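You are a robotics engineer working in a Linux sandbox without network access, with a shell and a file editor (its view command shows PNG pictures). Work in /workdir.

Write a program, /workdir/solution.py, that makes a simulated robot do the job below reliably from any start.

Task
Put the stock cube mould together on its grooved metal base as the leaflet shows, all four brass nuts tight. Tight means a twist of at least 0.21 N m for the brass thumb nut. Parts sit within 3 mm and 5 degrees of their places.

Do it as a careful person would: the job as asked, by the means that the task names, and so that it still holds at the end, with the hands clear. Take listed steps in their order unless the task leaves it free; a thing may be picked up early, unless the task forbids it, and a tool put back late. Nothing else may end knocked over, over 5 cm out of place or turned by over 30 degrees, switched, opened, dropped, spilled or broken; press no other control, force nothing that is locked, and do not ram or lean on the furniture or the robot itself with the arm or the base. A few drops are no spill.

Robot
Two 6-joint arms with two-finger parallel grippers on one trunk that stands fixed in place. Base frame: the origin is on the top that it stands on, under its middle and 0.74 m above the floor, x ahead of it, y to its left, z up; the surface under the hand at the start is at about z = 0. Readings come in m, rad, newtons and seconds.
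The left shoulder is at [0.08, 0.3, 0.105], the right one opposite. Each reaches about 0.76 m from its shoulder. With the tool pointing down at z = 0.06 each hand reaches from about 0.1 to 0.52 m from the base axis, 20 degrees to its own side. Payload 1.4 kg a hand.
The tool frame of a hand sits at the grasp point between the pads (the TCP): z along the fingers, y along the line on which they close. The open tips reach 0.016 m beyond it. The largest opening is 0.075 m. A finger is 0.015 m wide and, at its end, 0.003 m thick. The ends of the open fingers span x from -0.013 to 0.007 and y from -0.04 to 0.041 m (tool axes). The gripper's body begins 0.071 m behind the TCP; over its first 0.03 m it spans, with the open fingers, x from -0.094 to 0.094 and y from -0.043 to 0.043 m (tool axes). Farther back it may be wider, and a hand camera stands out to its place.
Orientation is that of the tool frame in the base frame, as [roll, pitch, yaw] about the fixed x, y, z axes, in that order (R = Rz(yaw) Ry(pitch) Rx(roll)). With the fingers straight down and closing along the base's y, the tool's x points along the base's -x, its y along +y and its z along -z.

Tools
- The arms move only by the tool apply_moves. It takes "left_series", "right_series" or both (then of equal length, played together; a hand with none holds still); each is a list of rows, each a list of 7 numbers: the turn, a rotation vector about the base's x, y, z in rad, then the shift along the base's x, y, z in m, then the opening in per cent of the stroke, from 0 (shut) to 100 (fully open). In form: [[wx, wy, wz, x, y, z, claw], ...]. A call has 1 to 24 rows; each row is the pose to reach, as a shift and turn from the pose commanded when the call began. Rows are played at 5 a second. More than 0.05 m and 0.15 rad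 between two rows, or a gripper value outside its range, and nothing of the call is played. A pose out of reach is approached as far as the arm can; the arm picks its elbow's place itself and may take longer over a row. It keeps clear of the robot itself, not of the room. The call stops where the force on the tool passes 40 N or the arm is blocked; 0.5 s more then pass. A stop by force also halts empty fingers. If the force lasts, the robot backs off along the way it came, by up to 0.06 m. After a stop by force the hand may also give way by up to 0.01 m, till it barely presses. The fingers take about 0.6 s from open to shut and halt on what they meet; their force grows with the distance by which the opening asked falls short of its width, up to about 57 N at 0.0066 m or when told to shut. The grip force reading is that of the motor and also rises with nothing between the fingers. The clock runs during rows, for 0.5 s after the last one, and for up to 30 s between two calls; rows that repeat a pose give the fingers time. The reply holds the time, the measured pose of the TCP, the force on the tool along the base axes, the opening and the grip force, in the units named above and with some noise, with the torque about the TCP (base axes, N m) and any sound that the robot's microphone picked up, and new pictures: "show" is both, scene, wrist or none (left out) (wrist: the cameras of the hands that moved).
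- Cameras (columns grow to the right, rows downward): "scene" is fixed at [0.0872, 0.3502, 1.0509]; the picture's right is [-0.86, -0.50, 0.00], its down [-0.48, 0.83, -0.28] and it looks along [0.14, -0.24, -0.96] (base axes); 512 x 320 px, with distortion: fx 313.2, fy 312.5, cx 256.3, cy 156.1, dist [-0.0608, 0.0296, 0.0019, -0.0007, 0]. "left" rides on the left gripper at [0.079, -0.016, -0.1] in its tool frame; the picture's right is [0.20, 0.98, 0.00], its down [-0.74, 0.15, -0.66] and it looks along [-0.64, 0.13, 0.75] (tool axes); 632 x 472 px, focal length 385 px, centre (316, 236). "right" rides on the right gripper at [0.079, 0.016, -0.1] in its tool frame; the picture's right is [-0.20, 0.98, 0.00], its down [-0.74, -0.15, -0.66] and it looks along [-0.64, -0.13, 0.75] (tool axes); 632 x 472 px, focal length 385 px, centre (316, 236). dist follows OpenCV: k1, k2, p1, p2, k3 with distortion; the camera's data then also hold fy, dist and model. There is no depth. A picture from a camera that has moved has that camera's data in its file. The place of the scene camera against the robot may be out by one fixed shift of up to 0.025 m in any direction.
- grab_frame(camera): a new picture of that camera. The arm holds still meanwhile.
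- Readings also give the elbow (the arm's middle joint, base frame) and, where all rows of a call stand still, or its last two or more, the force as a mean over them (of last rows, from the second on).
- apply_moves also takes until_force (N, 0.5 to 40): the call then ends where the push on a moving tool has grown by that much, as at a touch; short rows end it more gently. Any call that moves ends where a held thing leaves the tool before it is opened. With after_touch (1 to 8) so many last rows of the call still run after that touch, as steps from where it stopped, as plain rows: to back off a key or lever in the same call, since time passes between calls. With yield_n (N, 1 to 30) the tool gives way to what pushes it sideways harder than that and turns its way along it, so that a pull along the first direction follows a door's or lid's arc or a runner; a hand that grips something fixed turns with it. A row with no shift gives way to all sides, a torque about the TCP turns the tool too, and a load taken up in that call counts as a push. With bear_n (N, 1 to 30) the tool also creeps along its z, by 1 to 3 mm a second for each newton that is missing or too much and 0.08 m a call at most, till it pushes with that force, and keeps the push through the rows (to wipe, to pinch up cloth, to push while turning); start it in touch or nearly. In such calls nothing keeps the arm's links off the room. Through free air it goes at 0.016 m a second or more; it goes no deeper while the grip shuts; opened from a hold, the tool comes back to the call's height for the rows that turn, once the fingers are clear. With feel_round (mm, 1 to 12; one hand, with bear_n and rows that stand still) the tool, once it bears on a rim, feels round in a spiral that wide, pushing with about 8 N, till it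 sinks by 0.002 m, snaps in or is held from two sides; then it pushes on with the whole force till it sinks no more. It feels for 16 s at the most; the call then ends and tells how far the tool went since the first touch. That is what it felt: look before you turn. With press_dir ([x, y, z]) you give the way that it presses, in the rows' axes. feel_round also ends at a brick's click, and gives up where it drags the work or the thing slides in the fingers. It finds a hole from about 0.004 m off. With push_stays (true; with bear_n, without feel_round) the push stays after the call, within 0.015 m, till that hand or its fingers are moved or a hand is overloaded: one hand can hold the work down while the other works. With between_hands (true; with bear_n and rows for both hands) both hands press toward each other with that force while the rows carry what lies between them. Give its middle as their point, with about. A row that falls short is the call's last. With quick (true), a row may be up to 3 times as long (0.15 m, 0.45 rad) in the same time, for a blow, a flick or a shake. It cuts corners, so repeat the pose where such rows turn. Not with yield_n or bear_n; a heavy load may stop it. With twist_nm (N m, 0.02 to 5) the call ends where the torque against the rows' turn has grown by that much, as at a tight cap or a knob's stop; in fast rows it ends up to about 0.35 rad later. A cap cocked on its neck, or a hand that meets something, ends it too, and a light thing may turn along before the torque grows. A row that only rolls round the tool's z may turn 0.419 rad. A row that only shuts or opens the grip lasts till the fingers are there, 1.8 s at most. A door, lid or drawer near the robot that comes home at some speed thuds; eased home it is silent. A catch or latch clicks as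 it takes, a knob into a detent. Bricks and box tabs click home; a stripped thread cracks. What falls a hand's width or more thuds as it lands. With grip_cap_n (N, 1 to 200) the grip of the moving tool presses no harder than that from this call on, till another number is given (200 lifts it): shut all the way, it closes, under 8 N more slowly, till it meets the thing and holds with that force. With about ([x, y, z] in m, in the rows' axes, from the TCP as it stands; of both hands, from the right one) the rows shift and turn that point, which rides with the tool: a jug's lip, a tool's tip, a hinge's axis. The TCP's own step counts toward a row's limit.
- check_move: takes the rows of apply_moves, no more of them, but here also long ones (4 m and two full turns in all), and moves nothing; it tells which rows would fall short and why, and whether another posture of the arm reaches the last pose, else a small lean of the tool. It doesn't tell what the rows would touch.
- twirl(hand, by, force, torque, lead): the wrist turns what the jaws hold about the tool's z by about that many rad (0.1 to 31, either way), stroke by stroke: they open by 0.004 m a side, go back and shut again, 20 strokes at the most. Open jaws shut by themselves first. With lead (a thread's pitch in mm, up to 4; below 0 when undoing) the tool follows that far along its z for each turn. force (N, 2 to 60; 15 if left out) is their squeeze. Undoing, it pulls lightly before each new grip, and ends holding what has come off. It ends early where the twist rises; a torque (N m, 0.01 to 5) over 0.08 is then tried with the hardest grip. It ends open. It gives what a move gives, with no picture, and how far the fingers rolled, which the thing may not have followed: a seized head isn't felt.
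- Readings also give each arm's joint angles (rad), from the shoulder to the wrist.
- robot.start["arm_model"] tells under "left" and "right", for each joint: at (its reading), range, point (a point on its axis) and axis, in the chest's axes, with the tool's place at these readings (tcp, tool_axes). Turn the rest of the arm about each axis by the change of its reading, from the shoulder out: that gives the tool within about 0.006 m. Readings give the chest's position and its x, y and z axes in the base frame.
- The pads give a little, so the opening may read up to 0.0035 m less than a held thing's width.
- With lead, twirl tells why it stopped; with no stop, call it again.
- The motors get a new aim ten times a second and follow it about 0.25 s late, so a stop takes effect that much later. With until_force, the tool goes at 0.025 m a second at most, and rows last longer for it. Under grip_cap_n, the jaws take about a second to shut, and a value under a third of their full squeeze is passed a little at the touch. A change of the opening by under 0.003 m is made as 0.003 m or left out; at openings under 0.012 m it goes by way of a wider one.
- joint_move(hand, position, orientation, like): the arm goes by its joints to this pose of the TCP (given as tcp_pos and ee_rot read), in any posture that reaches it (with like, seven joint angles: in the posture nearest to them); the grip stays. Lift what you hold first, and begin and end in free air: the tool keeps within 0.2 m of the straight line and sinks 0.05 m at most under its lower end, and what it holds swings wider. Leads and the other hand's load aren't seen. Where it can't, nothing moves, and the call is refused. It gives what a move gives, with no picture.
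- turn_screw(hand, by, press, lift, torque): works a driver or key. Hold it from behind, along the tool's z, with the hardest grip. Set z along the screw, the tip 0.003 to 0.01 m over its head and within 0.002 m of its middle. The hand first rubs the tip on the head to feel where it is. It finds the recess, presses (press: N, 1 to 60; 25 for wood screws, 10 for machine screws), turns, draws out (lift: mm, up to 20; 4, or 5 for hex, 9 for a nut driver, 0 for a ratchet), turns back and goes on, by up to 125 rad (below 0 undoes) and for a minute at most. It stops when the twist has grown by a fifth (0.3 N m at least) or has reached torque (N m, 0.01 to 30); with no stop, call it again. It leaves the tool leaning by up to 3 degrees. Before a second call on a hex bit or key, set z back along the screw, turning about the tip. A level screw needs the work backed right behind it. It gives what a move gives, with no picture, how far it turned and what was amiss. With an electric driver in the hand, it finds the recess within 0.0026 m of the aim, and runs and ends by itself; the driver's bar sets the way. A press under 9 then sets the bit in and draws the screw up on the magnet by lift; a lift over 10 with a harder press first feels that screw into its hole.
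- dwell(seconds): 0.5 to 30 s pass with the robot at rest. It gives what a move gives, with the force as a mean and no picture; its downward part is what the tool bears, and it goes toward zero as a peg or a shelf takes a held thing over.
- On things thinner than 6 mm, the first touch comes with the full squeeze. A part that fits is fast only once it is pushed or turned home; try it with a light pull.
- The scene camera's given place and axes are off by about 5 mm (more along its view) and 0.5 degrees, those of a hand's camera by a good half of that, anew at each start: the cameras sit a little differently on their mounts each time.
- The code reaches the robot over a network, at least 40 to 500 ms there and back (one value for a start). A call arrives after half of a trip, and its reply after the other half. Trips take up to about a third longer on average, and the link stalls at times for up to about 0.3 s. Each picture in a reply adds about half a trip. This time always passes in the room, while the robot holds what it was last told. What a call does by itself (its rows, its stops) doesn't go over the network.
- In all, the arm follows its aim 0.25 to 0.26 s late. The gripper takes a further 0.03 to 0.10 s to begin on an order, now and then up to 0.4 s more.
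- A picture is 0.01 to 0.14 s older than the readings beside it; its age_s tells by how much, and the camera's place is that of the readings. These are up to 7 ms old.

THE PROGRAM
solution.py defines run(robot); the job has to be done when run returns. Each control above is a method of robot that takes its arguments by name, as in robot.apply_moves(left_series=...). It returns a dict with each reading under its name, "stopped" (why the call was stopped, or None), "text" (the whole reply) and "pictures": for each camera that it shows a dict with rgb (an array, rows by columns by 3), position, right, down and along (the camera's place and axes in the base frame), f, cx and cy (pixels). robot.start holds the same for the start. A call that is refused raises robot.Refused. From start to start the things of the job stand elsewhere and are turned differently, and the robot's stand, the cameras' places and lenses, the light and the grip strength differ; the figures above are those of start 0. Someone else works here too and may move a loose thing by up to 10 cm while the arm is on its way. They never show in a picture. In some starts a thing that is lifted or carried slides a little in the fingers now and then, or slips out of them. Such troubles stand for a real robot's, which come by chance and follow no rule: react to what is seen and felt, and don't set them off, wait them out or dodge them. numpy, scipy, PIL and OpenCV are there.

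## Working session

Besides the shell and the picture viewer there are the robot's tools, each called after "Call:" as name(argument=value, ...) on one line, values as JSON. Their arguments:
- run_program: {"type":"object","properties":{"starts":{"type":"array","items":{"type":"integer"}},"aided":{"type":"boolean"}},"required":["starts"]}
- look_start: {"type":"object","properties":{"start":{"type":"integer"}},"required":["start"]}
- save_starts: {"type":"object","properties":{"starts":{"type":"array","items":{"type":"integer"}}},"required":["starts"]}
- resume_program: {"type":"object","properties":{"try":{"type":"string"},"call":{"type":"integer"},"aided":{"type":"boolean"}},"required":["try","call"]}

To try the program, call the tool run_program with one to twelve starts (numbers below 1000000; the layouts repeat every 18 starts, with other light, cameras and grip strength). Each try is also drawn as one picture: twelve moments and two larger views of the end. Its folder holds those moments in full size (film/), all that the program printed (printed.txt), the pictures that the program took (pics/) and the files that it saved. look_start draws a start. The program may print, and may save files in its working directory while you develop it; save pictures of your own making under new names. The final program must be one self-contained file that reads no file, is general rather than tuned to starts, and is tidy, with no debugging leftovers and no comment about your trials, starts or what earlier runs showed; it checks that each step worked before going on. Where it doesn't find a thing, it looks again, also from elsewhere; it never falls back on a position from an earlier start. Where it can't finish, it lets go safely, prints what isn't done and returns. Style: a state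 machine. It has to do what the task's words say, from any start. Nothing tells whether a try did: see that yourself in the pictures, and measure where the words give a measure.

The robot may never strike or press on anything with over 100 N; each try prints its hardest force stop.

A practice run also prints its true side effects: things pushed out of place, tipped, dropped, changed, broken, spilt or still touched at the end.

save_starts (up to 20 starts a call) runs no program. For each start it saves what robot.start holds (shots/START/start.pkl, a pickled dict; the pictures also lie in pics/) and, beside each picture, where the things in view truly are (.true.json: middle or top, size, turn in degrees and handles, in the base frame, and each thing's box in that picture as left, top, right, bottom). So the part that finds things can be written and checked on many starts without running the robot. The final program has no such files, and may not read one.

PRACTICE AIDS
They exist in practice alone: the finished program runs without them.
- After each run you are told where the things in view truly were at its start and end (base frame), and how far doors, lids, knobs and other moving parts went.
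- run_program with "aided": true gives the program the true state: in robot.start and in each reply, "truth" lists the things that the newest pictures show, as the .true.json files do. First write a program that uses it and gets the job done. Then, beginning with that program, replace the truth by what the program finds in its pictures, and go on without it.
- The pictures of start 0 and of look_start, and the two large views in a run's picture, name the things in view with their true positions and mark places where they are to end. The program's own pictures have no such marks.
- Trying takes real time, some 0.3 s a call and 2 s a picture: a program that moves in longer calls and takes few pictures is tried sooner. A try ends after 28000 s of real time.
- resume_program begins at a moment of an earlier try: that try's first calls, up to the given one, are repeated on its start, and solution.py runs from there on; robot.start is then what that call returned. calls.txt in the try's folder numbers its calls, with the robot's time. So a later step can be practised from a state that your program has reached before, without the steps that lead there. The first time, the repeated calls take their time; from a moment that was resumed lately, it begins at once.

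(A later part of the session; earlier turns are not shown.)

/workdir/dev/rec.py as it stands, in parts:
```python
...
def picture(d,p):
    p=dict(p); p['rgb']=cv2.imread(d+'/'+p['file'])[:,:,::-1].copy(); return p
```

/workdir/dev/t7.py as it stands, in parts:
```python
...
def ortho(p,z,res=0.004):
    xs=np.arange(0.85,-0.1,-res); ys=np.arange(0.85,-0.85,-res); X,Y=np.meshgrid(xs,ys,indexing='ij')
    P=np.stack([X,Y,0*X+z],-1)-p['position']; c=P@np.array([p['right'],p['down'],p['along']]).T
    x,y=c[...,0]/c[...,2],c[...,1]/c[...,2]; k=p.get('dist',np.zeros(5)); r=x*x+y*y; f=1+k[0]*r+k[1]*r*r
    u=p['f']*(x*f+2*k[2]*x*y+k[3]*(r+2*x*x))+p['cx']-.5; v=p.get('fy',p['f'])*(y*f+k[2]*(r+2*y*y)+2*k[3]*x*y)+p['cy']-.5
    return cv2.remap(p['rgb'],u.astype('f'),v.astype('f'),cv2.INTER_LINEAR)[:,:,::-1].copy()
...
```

View /workdir/dev/a.png

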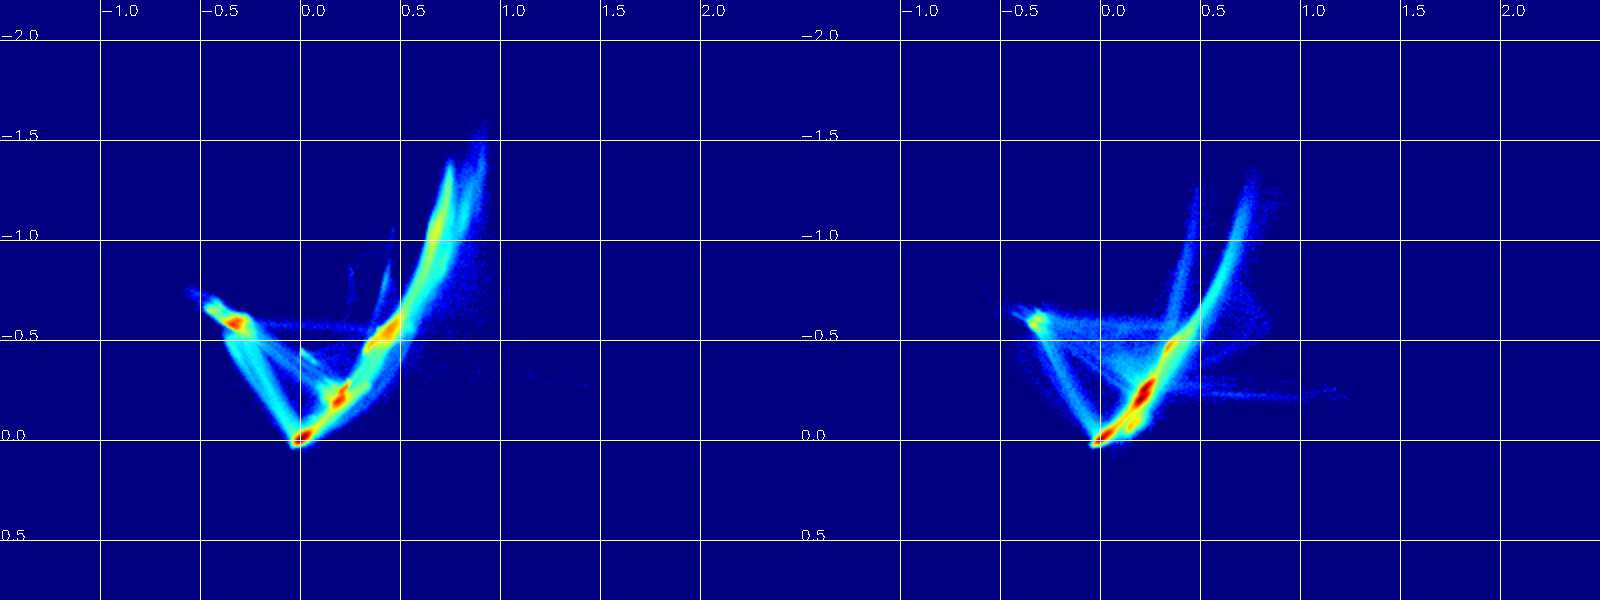

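```bash
mkdir -p /workdir/src; cd /workdir/src; cat > 00_head.py <<'E'
"""Puts the stock cube mould together: long slats, cross slats, lid, clamp bars, thumb nuts.

The arms are soft and their readings are off, so every part is steered by the hand cameras. Edge
models of the parts are fitted to the pictures, and one Kalman filter keeps the poses of all parts
together with the errors of the arms and the cameras. The job itself is the state machine in Job.
"""
import itertools

import cv2
import numpy as np
from scipy.spatial.transform import Rotation

SIDES = ("left", "right")
EX, EY, EZ = np.eye(3)
UP = np.eye(4)


# ----------------------------------------------------------------------------------------------
# Poses (4 x 4 matrices) and twists (shift first, then turn)
# ----------------------------------------------------------------------------------------------

def skew(v):
    return np.array([[0, -v[2], v[1]], [v[2], 0, -v[0]], [-v[1], v[0], 0]])


def turn(w):
    angle = np.sqrt(w[0] ** 2 + w[1] ** 2 + w[2] ** 2)
    if angle < 1e-12:
        return np.eye(3)
    k = skew(w) / angle
    return np.eye(3) + np.sin(angle) * k + (1 - np.cos(angle)) * k @ k


def turn_of(R):
    v = 0.5 * np.array([R[2, 1] - R[1, 2], R[0, 2] - R[2, 0], R[1, 0] - R[0, 1]])
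    sine, cosine = np.linalg.norm(v), (np.trace(R) - 1) / 2
    if cosine < -0.9:
        return Rotation.from_matrix(R).as_rotvec()
    return v if sine < 1e-9 else v * np.arctan2(sine, cosine) / sine


def pose(R, p):
    T = np.eye(4)
    T[:3, :3], T[:3, 3] = R, p
    return T


def inverse(T):
    return pose(T[:3, :3].T, -T[:3, :3].T @ T[:3, 3])


def flat(x=0.0, y=0.0, z=0.0, yaw=0.0):
    return pose(turn(EZ * yaw), (x, y, z))


def step(twist):
    return pose(turn(twist[3:]), twist[:3])


def twist_of(T):
    return np.r_[T[:3, 3], turn_of(T[:3, :3])]


def adjoint(T):
    A = np.zeros((6, 6))
    A[:3, :3] = A[3:, 3:] = T[:3, :3]
    A[:3, 3:] = skew(T[:3, 3]) @ T[:3, :3]
    return A


def apply(T, points):
    return np.asarray(points) @ T[:3, :3].T + T[:3, 3]


def shifted(T, shift):
    return pose(T[:3, :3], T[:3, 3] + shift)


def raised(T, height):
    return shifted(T, EZ * height)


def yaw_of(T):
    return np.arctan2(-T[0, 1], T[1, 1])


def wrap(angle, period=2 * np.pi):
    return (angle + period / 2) % period - period / 2


def tool_down(point, yaw=0.0, tilt=0.0):
    """Fingers down with the camera looking along yaw; tilt leans the wrist back toward the camera."""
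    return pose(turn(EZ * yaw) @ turn(-EY * tilt) @ np.diag([-1.0, 1.0, -1.0]), point)


def apart(A, B):
    return np.linalg.norm(A[:2, 3] - B[:2, 3])


def orthonormal(R):
    u, _, vt = np.linalg.svd(R)
    return u @ vt
E
cat > 10_shapes.py <<'E'


# ----------------------------------------------------------------------------------------------
# Models of the parts: x along the part, z up, origin in the middle of the underside
# ----------------------------------------------------------------------------------------------

TABLE, GREY, GREEN, WOOD, ORANGE, BRASS, DARK = range(7)
PITCH = 0.030
SLAT = 0.0025
BASE_TOP = 0.018
GROOVE_FLOOR = 0.010
GRID_TOP = 0.046
LID_SKIRT, LID_TOP = 0.005, 0.011
BAR_FLOOR = GRID_TOP - LID_SKIRT + LID_TOP
BAR_TOP = BAR_FLOOR + 0.012
STUD_X, STUD_Y, STUD_TOP = 0.060, 0.080, 0.078
RACK_FLOOR, RACK_TOP = 0.007, 0.0155
NUT_RADIUS, NUT_HEIGHT = 0.014, 0.016
FINGER_TIP = 0.016


class Shape:
    """Points on a part's edges and the boxes that fill it.

    A row of edges holds the point, the edge's direction, the normals of the two faces that meet
    there and a weight. Posts are upright cylinders, whose outline depends on the eye.
    """

    def __init__(self, size=None, colour=GREY, spacing=0.004):
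        self.size, self.colour, self.spacing = size, colour, spacing
        self.edges = np.zeros((0, 13))
        self.solids = np.zeros((0, 2, 3))
        self.posts = []

    def edge(self, a, b, face, other=None, weight=1.0):
        a, b = np.array(a, float), np.array(b, float)
        length = np.linalg.norm(b - a)
        count = max(1, round(length / self.spacing))
        along = (np.arange(count)[:, None] + 0.5) / count
        rest = np.r_[(b - a) / length, face, face if other is None else other, weight]
        self.edges = np.vstack([self.edges, np.hstack([a + along * (b - a), np.tile(rest, (count, 1))])])

    def solid(self, low, high):
        self.solids = np.concatenate([self.solids, [[low, high]]])

    def box(self, low, high, foot=0.3, weight=1.0):
        self.solid(low, high)
        ends, axes = np.array([low, high], float), np.eye(3)
        for k, u, v in itertools.product(range(3), (0, 1), (0, 1)):
            i, j = (k + 1) % 3, (k + 2) % 3
            a = ends[0].copy()
            a[i], a[j] = ends[u, i], ends[v, j]
            b = a.copy()
            b[k] = ends[1, k]
            share = foot if k != 2 and a[2] == ends[0, 2] else 1.0
            if share:
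                self.edge(a, b, axes[i] * (2 * u - 1), axes[j] * (2 * v - 1), weight * share)

    def slot(self, half_length, y, half_width, z, weight=1.0):
        for sign in (-1, 1):
            side = y + sign * half_width
            self.edge((-half_length, side, z), (half_length, side, z), EZ, weight=weight)
            end = sign * half_length
            self.edge((end, y - half_width, z), (end, y + half_width, z), EZ, weight=2 * weight)

    def ring(self, x, y, z, radius, count, rim=True, face=EZ, weight=1.0):
        angle = np.arange(count) * 2 * np.pi / count
        out = np.c_[np.cos(angle), np.sin(angle), 0 * angle]
        faces = np.tile(face, (count, 1))
        rows = np.c_[(x, y, z) + radius * out, np.cross(EZ, out), faces, out if rim else faces, np.full(count, weight)]
        self.edges = np.vstack([self.edges, rows])

    def post(self, x, y, radius, low, high):
        self.posts.append((x, y, radius, low, high))
        for a, b in ((0.92, 0.38), (0.7, 0.7), (0.38, 0.92))[(0 if radius > 0.01 else 1):(3 if radius > 0.01 else 2)]:
            self.solid((x - a * radius, y - b * radius, low), (x + a * radius, y + b * radius, high))

    def facing(self, eye):
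        """The edge rows that are turned toward an eye (given in the part's frame)."""
        sight = eye - self.edges[:, :3]
        sight /= np.linalg.norm(sight, axis=1)[:, None]
        cosine = np.maximum((sight * self.edges[:, 6:9]).sum(1), (sight * self.edges[:, 9:12]).sum(1))
        rows = [self.edges[cosine > 0.03]]
        for x, y, radius, low, high in self.posts:
            dx, dy = eye[0] - x, eye[1] - y
            if np.hypot(dx, dy) > 1.2 * radius:
                z = np.arange(low + 0.002, high - 0.001, self.spacing)
                for sign in (-1, 1):
                    angle = np.arctan2(dy, dx) + sign * np.arccos(radius / np.hypot(dx, dy))
                    row = np.tile(np.r_[x + radius * np.cos(angle), y + radius * np.sin(angle), 0, EZ, EZ, EZ, 1], (len(z), 1))
                    row[:, 2] = z
                    rows.append(row)
        return np.vstack(rows)

    def hides(self, points, eye):
        """Which points (in the part's frame) it hides from the eye."""
        if not len(self.solids) or not len(points):
            return np.zeros(len(points), bool)
        ray = eye - points
        ray = np.where(np.abs(ray) < 1e-9, 1e-9, ray)[:, None]
        one = (self.solids[None, :, 0] + 0.0003 - points[:, None]) / ray
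        two = (self.solids[None, :, 1] - 0.0003 - points[:, None]) / ray
        enter, leave = np.minimum(one, two).max(2), np.maximum(one, two).min(2)
        return ((leave > np.maximum(enter, 0.004)) & (enter < 1)).any(1)

    def gap(self, points):
        """How far points (in the part's frame) are from its boxes."""
        out = np.maximum(self.solids[None, :, 0] - points[:, None], points[:, None] - self.solids[None, :, 1])
        return (np.linalg.norm(np.maximum(out, 0), axis=2) + np.minimum(out.max(2), 0)).min(1)


def base_shape():
    shape = Shape((0.22, 0.19, BASE_TOP))
    shape.box((-0.11, -0.095, 0), (0.11, 0.095, BASE_TOP), foot=0.15)
    for k in range(4):
        shape.slot(0.0905, (k - 1.5) * PITCH, 0.003, BASE_TOP, 0.7)
    for x, y in itertools.product((-STUD_X, STUD_X), (-STUD_Y, STUD_Y)):
        shape.post(x, y, 0.004, BASE_TOP + 0.006, STUD_TOP)
        shape.ring(x, y, STUD_TOP, 0.004, 10)
    return shape


def slat_shape(half_length, height, notches, upward, colour):
    """A slat with notches that open upward or downward."""
    shape = Shape((2 * half_length, 2 * SLAT, height), colour, 0.003)
    mouth, back = (height, 0.0) if upward else (0.0, height)
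    out = EZ if upward else -EZ
    root, chamfer = mouth - 0.0145 * out[2], 0.0013
    centres = (np.arange(notches) - (notches - 1) / 2) * PITCH
    marks = np.r_[-half_length, np.c_[centres - 0.003, centres + 0.003].ravel(), half_length]
    shape.solid((-half_length, -SLAT, min(root, back)), (half_length, SLAT, max(root, back)))
    for a, b in zip(marks[::2], marks[1::2]):
        inner = root - 0.001 * out[2]
        shape.solid((a, -SLAT, min(inner, mouth)), (b, SLAT, max(inner, mouth)))
        cut = [chamfer * (abs(x) < half_length) for x in (a, b)]
        for side in (-1, 1):
            shape.edge((a + cut[0], side * SLAT, mouth), (b - cut[1], side * SLAT, mouth), out, side * EY)
        for x, sign, c in ((a, -1, cut[0]), (b, 1, cut[1])):
            shape.edge((x - sign * c, -SLAT, mouth), (x - sign * c, SLAT, mouth), out, out if c else sign * EX)
            for side in (-1, 1):
                y = side * SLAT
                shape.edge((x, y, root if c else back), (x, y, mouth - c * out[2]), sign * EX, side * EY)
    for side in (-1, 1):
        y = side * SLAT
        shape.edge((-half_length, y, back), (half_length, y, back), -out, side * EY)
        shape.edge((side * half_length, -SLAT, back), (side * half_length, SLAT, back), -out, side * EX, 2.0)
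        for x in centres:
            shape.edge((x - 0.003, y, root), (x + 0.003, y, root), out, side * EY)
    return shape


def rack_shape(half_length, half_width, slots, pitch, slot_length):
    shape = Shape((2 * half_length, 2 * half_width, RACK_TOP), WOOD)
    shape.box((-half_length, -half_width, 0), (half_length, half_width, RACK_TOP), foot=0.15)
    shape.slots = (np.arange(slots) - (slots - 1) / 2) * pitch
    for y in shape.slots:
        shape.slot(slot_length / 2 + 0.001, y, 0.0033, RACK_TOP, 0.3)
    return shape


def lid_shape():
    shape = Shape((0.191, 0.131, LID_TOP), GREEN)
    shape.box((-0.0957, -0.0655, 0), (0.0957, 0.0655, LID_TOP))
    shape.box((-0.023, -0.0077, LID_TOP), (0.023, 0.0077, 0.034), foot=0, weight=0.5)
    return shape


def bar_shape():
    shape = Shape((0.19, 0.024, 0.012), WOOD, 0.003)
    shape.box((-0.095, -0.012, 0), (0.095, 0.012, 0.0118))
    for x in (-STUD_Y, STUD_Y):
        shape.ring(x, 0, 0.012, 0.0055, 14, rim=False, weight=0.7)
    return shape


def nut_shape():
    shape = Shape((2 * NUT_RADIUS, 2 * NUT_RADIUS, NUT_HEIGHT), BRASS, 0.002)
    shape.post(0, 0, NUT_RADIUS, 0, NUT_HEIGHT)
    shape.ring(0, 0, NUT_HEIGHT, NUT_RADIUS, 48)
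    shape.ring(0, 0, 0, NUT_RADIUS, 48, face=-EZ, weight=0.5)
    shape.ring(0, 0, NUT_HEIGHT, 0.0048, 18, rim=False)
    return shape


# A finger's corners in tool axes, with y counted outward from its pad.
FINGER = dict(tip=(0.0056, 0.0001, 0.016), tip_out=(0.0059, 0.0027, 0.0159), knee=(0.0059, 0.0077, -0.0113),
              root_out=(0.0062, 0.0216, -0.045), root=(0.0057, 0.0026, -0.045), heel=(-0.0074, -0.0001, 0.0145),
              back=(-0.0459, 0.0019, -0.03))


def finger_point(corner, side, opening):
    return np.array([corner[0], side * (opening / 2 + corner[1]), corner[2]])


def fingers_shape(opening):
    shape = Shape(colour=DARK, spacing=0.002)
    for side in (-1, 1):
        at = {name: finger_point(corner, side, opening) for name, corner in FINGER.items()}
        for a, b, face, weight in (("tip", "tip_out", EX, 3), ("tip_out", "knee", EX, 1), ("knee", "root_out", EX, 0.3),
                                   ("tip", "root", side * EY, 0.5), ("tip", "heel", -side * EY, 1),
                                   ("heel", "back", -side * EY, 0.5)):
            shape.edge(at[a], at[b], face, weight=weight)
    return shape


def finger_hulls(opening):
    """Convex pieces that cover both fingers as the hand's camera sees them."""
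    point = [FINGER[name] for name in ("tip", "tip_out", "heel", "knee")]
    knee = [FINGER["knee"], (0.006, 0.001, -0.0113), (-0.031, 0.001, -0.0113), (-0.031, 0.0077, -0.0113)]
    root = [(0.007, 0.002, -0.062), (0.007, 0.03, -0.058), (-0.075, 0.002, -0.062), (-0.075, 0.03, -0.062)]
    return [np.array([finger_point(corner, side, opening) for corner in piece])
            for side in (-1, 1) for piece in (point + knee, knee + root)]


SHAPES = {"base": base_shape(), "long rack": rack_shape(0.1003, 0.0602, 4, 0.030, 0.18),
          "cross rack": rack_shape(0.0705, 0.096, 6, 0.032, 0.12), "long slat": slat_shape(0.09, 0.036, 6, True, GREY),
          "cross slat": slat_shape(0.06, 0.028, 4, False, ORANGE), "lid": lid_shape(), "bar": bar_shape(),
          "nut": nut_shape()}
E
cat > 20_picture.py <<'E'


# ----------------------------------------------------------------------------------------------
# Pictures: projection, edges and colours
# ----------------------------------------------------------------------------------------------

# Colours as log(red / green) and log(blue / green), with their spread.
COLOURS = {TABLE: (-0.18, 0.19, 0.07), GREY: (0.0, 0.0, 0.06), GREEN: (-0.50, -0.35, 0.16), WOOD: (0.26, -0.36, 0.13),
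           ORANGE: (0.52, -0.92, 0.20), BRASS: (0.20, -0.78, 0.17)}


class Picture:
    def __init__(self, data):
        self.rgb = np.ascontiguousarray(data["rgb"])
        self.height, self.width = self.rgb.shape[:2]
        self.focal = np.array([data["f"], data.get("fy", data["f"])], float)
        self.centre = np.array([data["cx"], data["cy"]], float) - 0.5
        self.dist = None if data.get("dist") is None else np.array(data["dist"], float)
        self.place = pose(orthonormal(np.array([data["right"], data["down"], data["along"]], float).T), data["position"])
        self.log = np.log(cv2.GaussianBlur(self.rgb.astype(np.float32), (0, 0), 0.7) + 12)
        self.free = np.ones((self.height, self.width), np.uint8)
        self._colours = self._edge_maps = None

    def pixels(self, points):
        xy = points[..., :2] / np.maximum(points[..., 2:], 1e-3)
        if self.dist is not None:
            k1, k2, p1, p2, k3 = self.dist[:5]
            x, y = xy[..., 0], xy[..., 1]
            r = np.minimum(x * x + y * y, 2.0)
            scale = 1 + r * (k1 + r * (k2 + r * k3))
            xy = np.stack([x * scale + 2 * p1 * x * y + p2 * (r + 2 * x * x),
                           y * scale + p1 * (r + 2 * y * y) + 2 * p2 * x * y], -1)
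        return xy * self.focal + self.centre

    def lookup(self, image, pixels, outside=0):
        """Values of an image at these pixels."""
        u, v = np.clip(pixels[..., 0], -9, 9999).round().astype(int), np.clip(pixels[..., 1], -9, 9999).round().astype(int)
        inside = (u >= 2) & (v >= 2) & (u < self.width - 2) & (v < self.height - 2)
        values = image[v * inside, u * inside]
        return np.where(inside.reshape(inside.shape + (1,) * (image.ndim - 2)), values, outside)

    def block(self, points, margin):
        """Takes the outline of these points (camera axes) out of the picture."""
        hull = cv2.convexHull(np.clip(self.pixels(points), -3000, 3000).astype(np.int32))
        cv2.fillConvexPoly(self.free, hull, 0)
        cv2.polylines(self.free, [hull], True, 0, 2 * margin)

    def project(self, points, directions):
        """Pixels of edge points (camera axes), the edges' normals there, and how little they are foreshortened."""
        pixels = self.pixels(points)
        along = self.pixels(points + 1e-4 * directions) - pixels
        length = np.linalg.norm(along, axis=1) + 1e-12
        return pixels, np.c_[-along[:, 1], along[:, 0]] / length[:, None], length * points[:, 2] / self.focal[0] / 1e-4

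    def snap(self, pixels, normals, reach):
        """Looks across each model edge for a picture edge; gives its offset and how clear it is (0 to 1)."""
        across = np.arange(-reach - 1, reach + 1.01, 0.5)
        line = (pixels[:, None] + across[None, :, None] * normals[:, None]).astype(np.float32)
        along = np.c_[normals[:, 1], -normals[:, 0]].astype(np.float32)[:, None]
        profile = sum(cv2.remap(self.log, line + shift * along, None, cv2.INTER_LINEAR, borderMode=cv2.BORDER_REPLICATE)
                      for shift in (-2, -1, 0, 1, 2)) / 5
        slope = np.sqrt(((profile[:, 2:] - profile[:, :-2]) ** 2).mean(2))
        middle, offsets = slope[:, 1:-1], across[2:-2]
        merit = np.minimum(middle, 0.05) ** 0.5 * middle ** 0.15 * np.exp(-0.5 * (offsets / (0.6 * reach)) ** 2)
        merit *= (middle >= slope[:, :-2]) & (middle > slope[:, 2:])
        row, best = np.arange(len(merit)), merit.argmax(1)
        before, peak, after = slope[row, best], slope[row, best + 1], slope[row, best + 2]
        offset = offsets[best] + 0.25 * np.clip((before - after) / np.minimum(before - 2 * peak + after, -1e-9), -1, 1)
        return offset, np.where(merit[row, best] > 0, np.clip((peak - 0.006) / 0.022, 0, 1), 0)

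    def edge_maps(self):
        """For 12 directions of the normal, the distance from each pixel to the nearest such edge."""
        if self._edge_maps is None:
            smooth = cv2.GaussianBlur(self.log, (0, 0), 1.0)
            gx, gy = cv2.Sobel(smooth, cv2.CV_32F, 1, 0) / 8, cv2.Sobel(smooth, cv2.CV_32F, 0, 1) / 8
            channel = (gx * gx + gy * gy).argmax(2)[..., None]
            gx, gy = (np.take_along_axis(g, channel, 2)[..., 0] for g in (gx, gy))
            edges = cv2.Canny((gx * 1e4).astype(np.int16), (gy * 1e4).astype(np.int16), 110, 190, L2gradient=True) > 0
            angle = np.arctan2(gy, gx)
            self._edge_maps = np.stack([
                cv2.distanceTransform((~(edges & (np.abs(wrap(angle - k * np.pi / 12, np.pi)) < 0.26))).astype(np.uint8),
                                      cv2.DIST_L2, 3) for k in range(12)], -1)
        return self._edge_maps

    def colours(self):
        """For each pixel, the shares of the colour classes; all zero where it can't be told."""
        if self._colours is None:
            log = np.log(cv2.GaussianBlur(self.rgb.astype(np.float32), (0, 0), 0.6) + 6)
            chroma = np.stack([log[..., 0] - log[..., 1], log[..., 2] - log[..., 1]], -1)
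            light = log.mean(2)
            table = np.array(COLOURS[TABLE][:2])
            cast, level = table, np.median(light)
            blue = (np.linalg.norm(chroma - table, axis=2) < 0.15) & (self.free > 0)
            if blue.mean() > 0.04:
                cast, level = np.median(chroma[blue], 0), np.median(light[blue])
            chroma -= np.clip(0.7 * (cast - table), -0.06, 0.06).astype(np.float32)
            cost = np.stack([np.linalg.norm(chroma - np.float32(c[:2]), axis=2) / c[2] for c in COLOURS.values()], -1)
            share = 1 / (1 + cost ** 2) ** 3
            share /= share.sum(2, keepdims=True)
            dark = np.clip((level - 0.25 - light) / 0.25, 0, 1) * (share[..., GREY] + 0.5 * share[..., TABLE])
            share = np.concatenate([share * (1 - dark[..., None]), dark[..., None]], 2)
            self._colours = (share * self.free[..., None]).astype(np.float32)
        return self._colours
E
```

```text
(no output)
```

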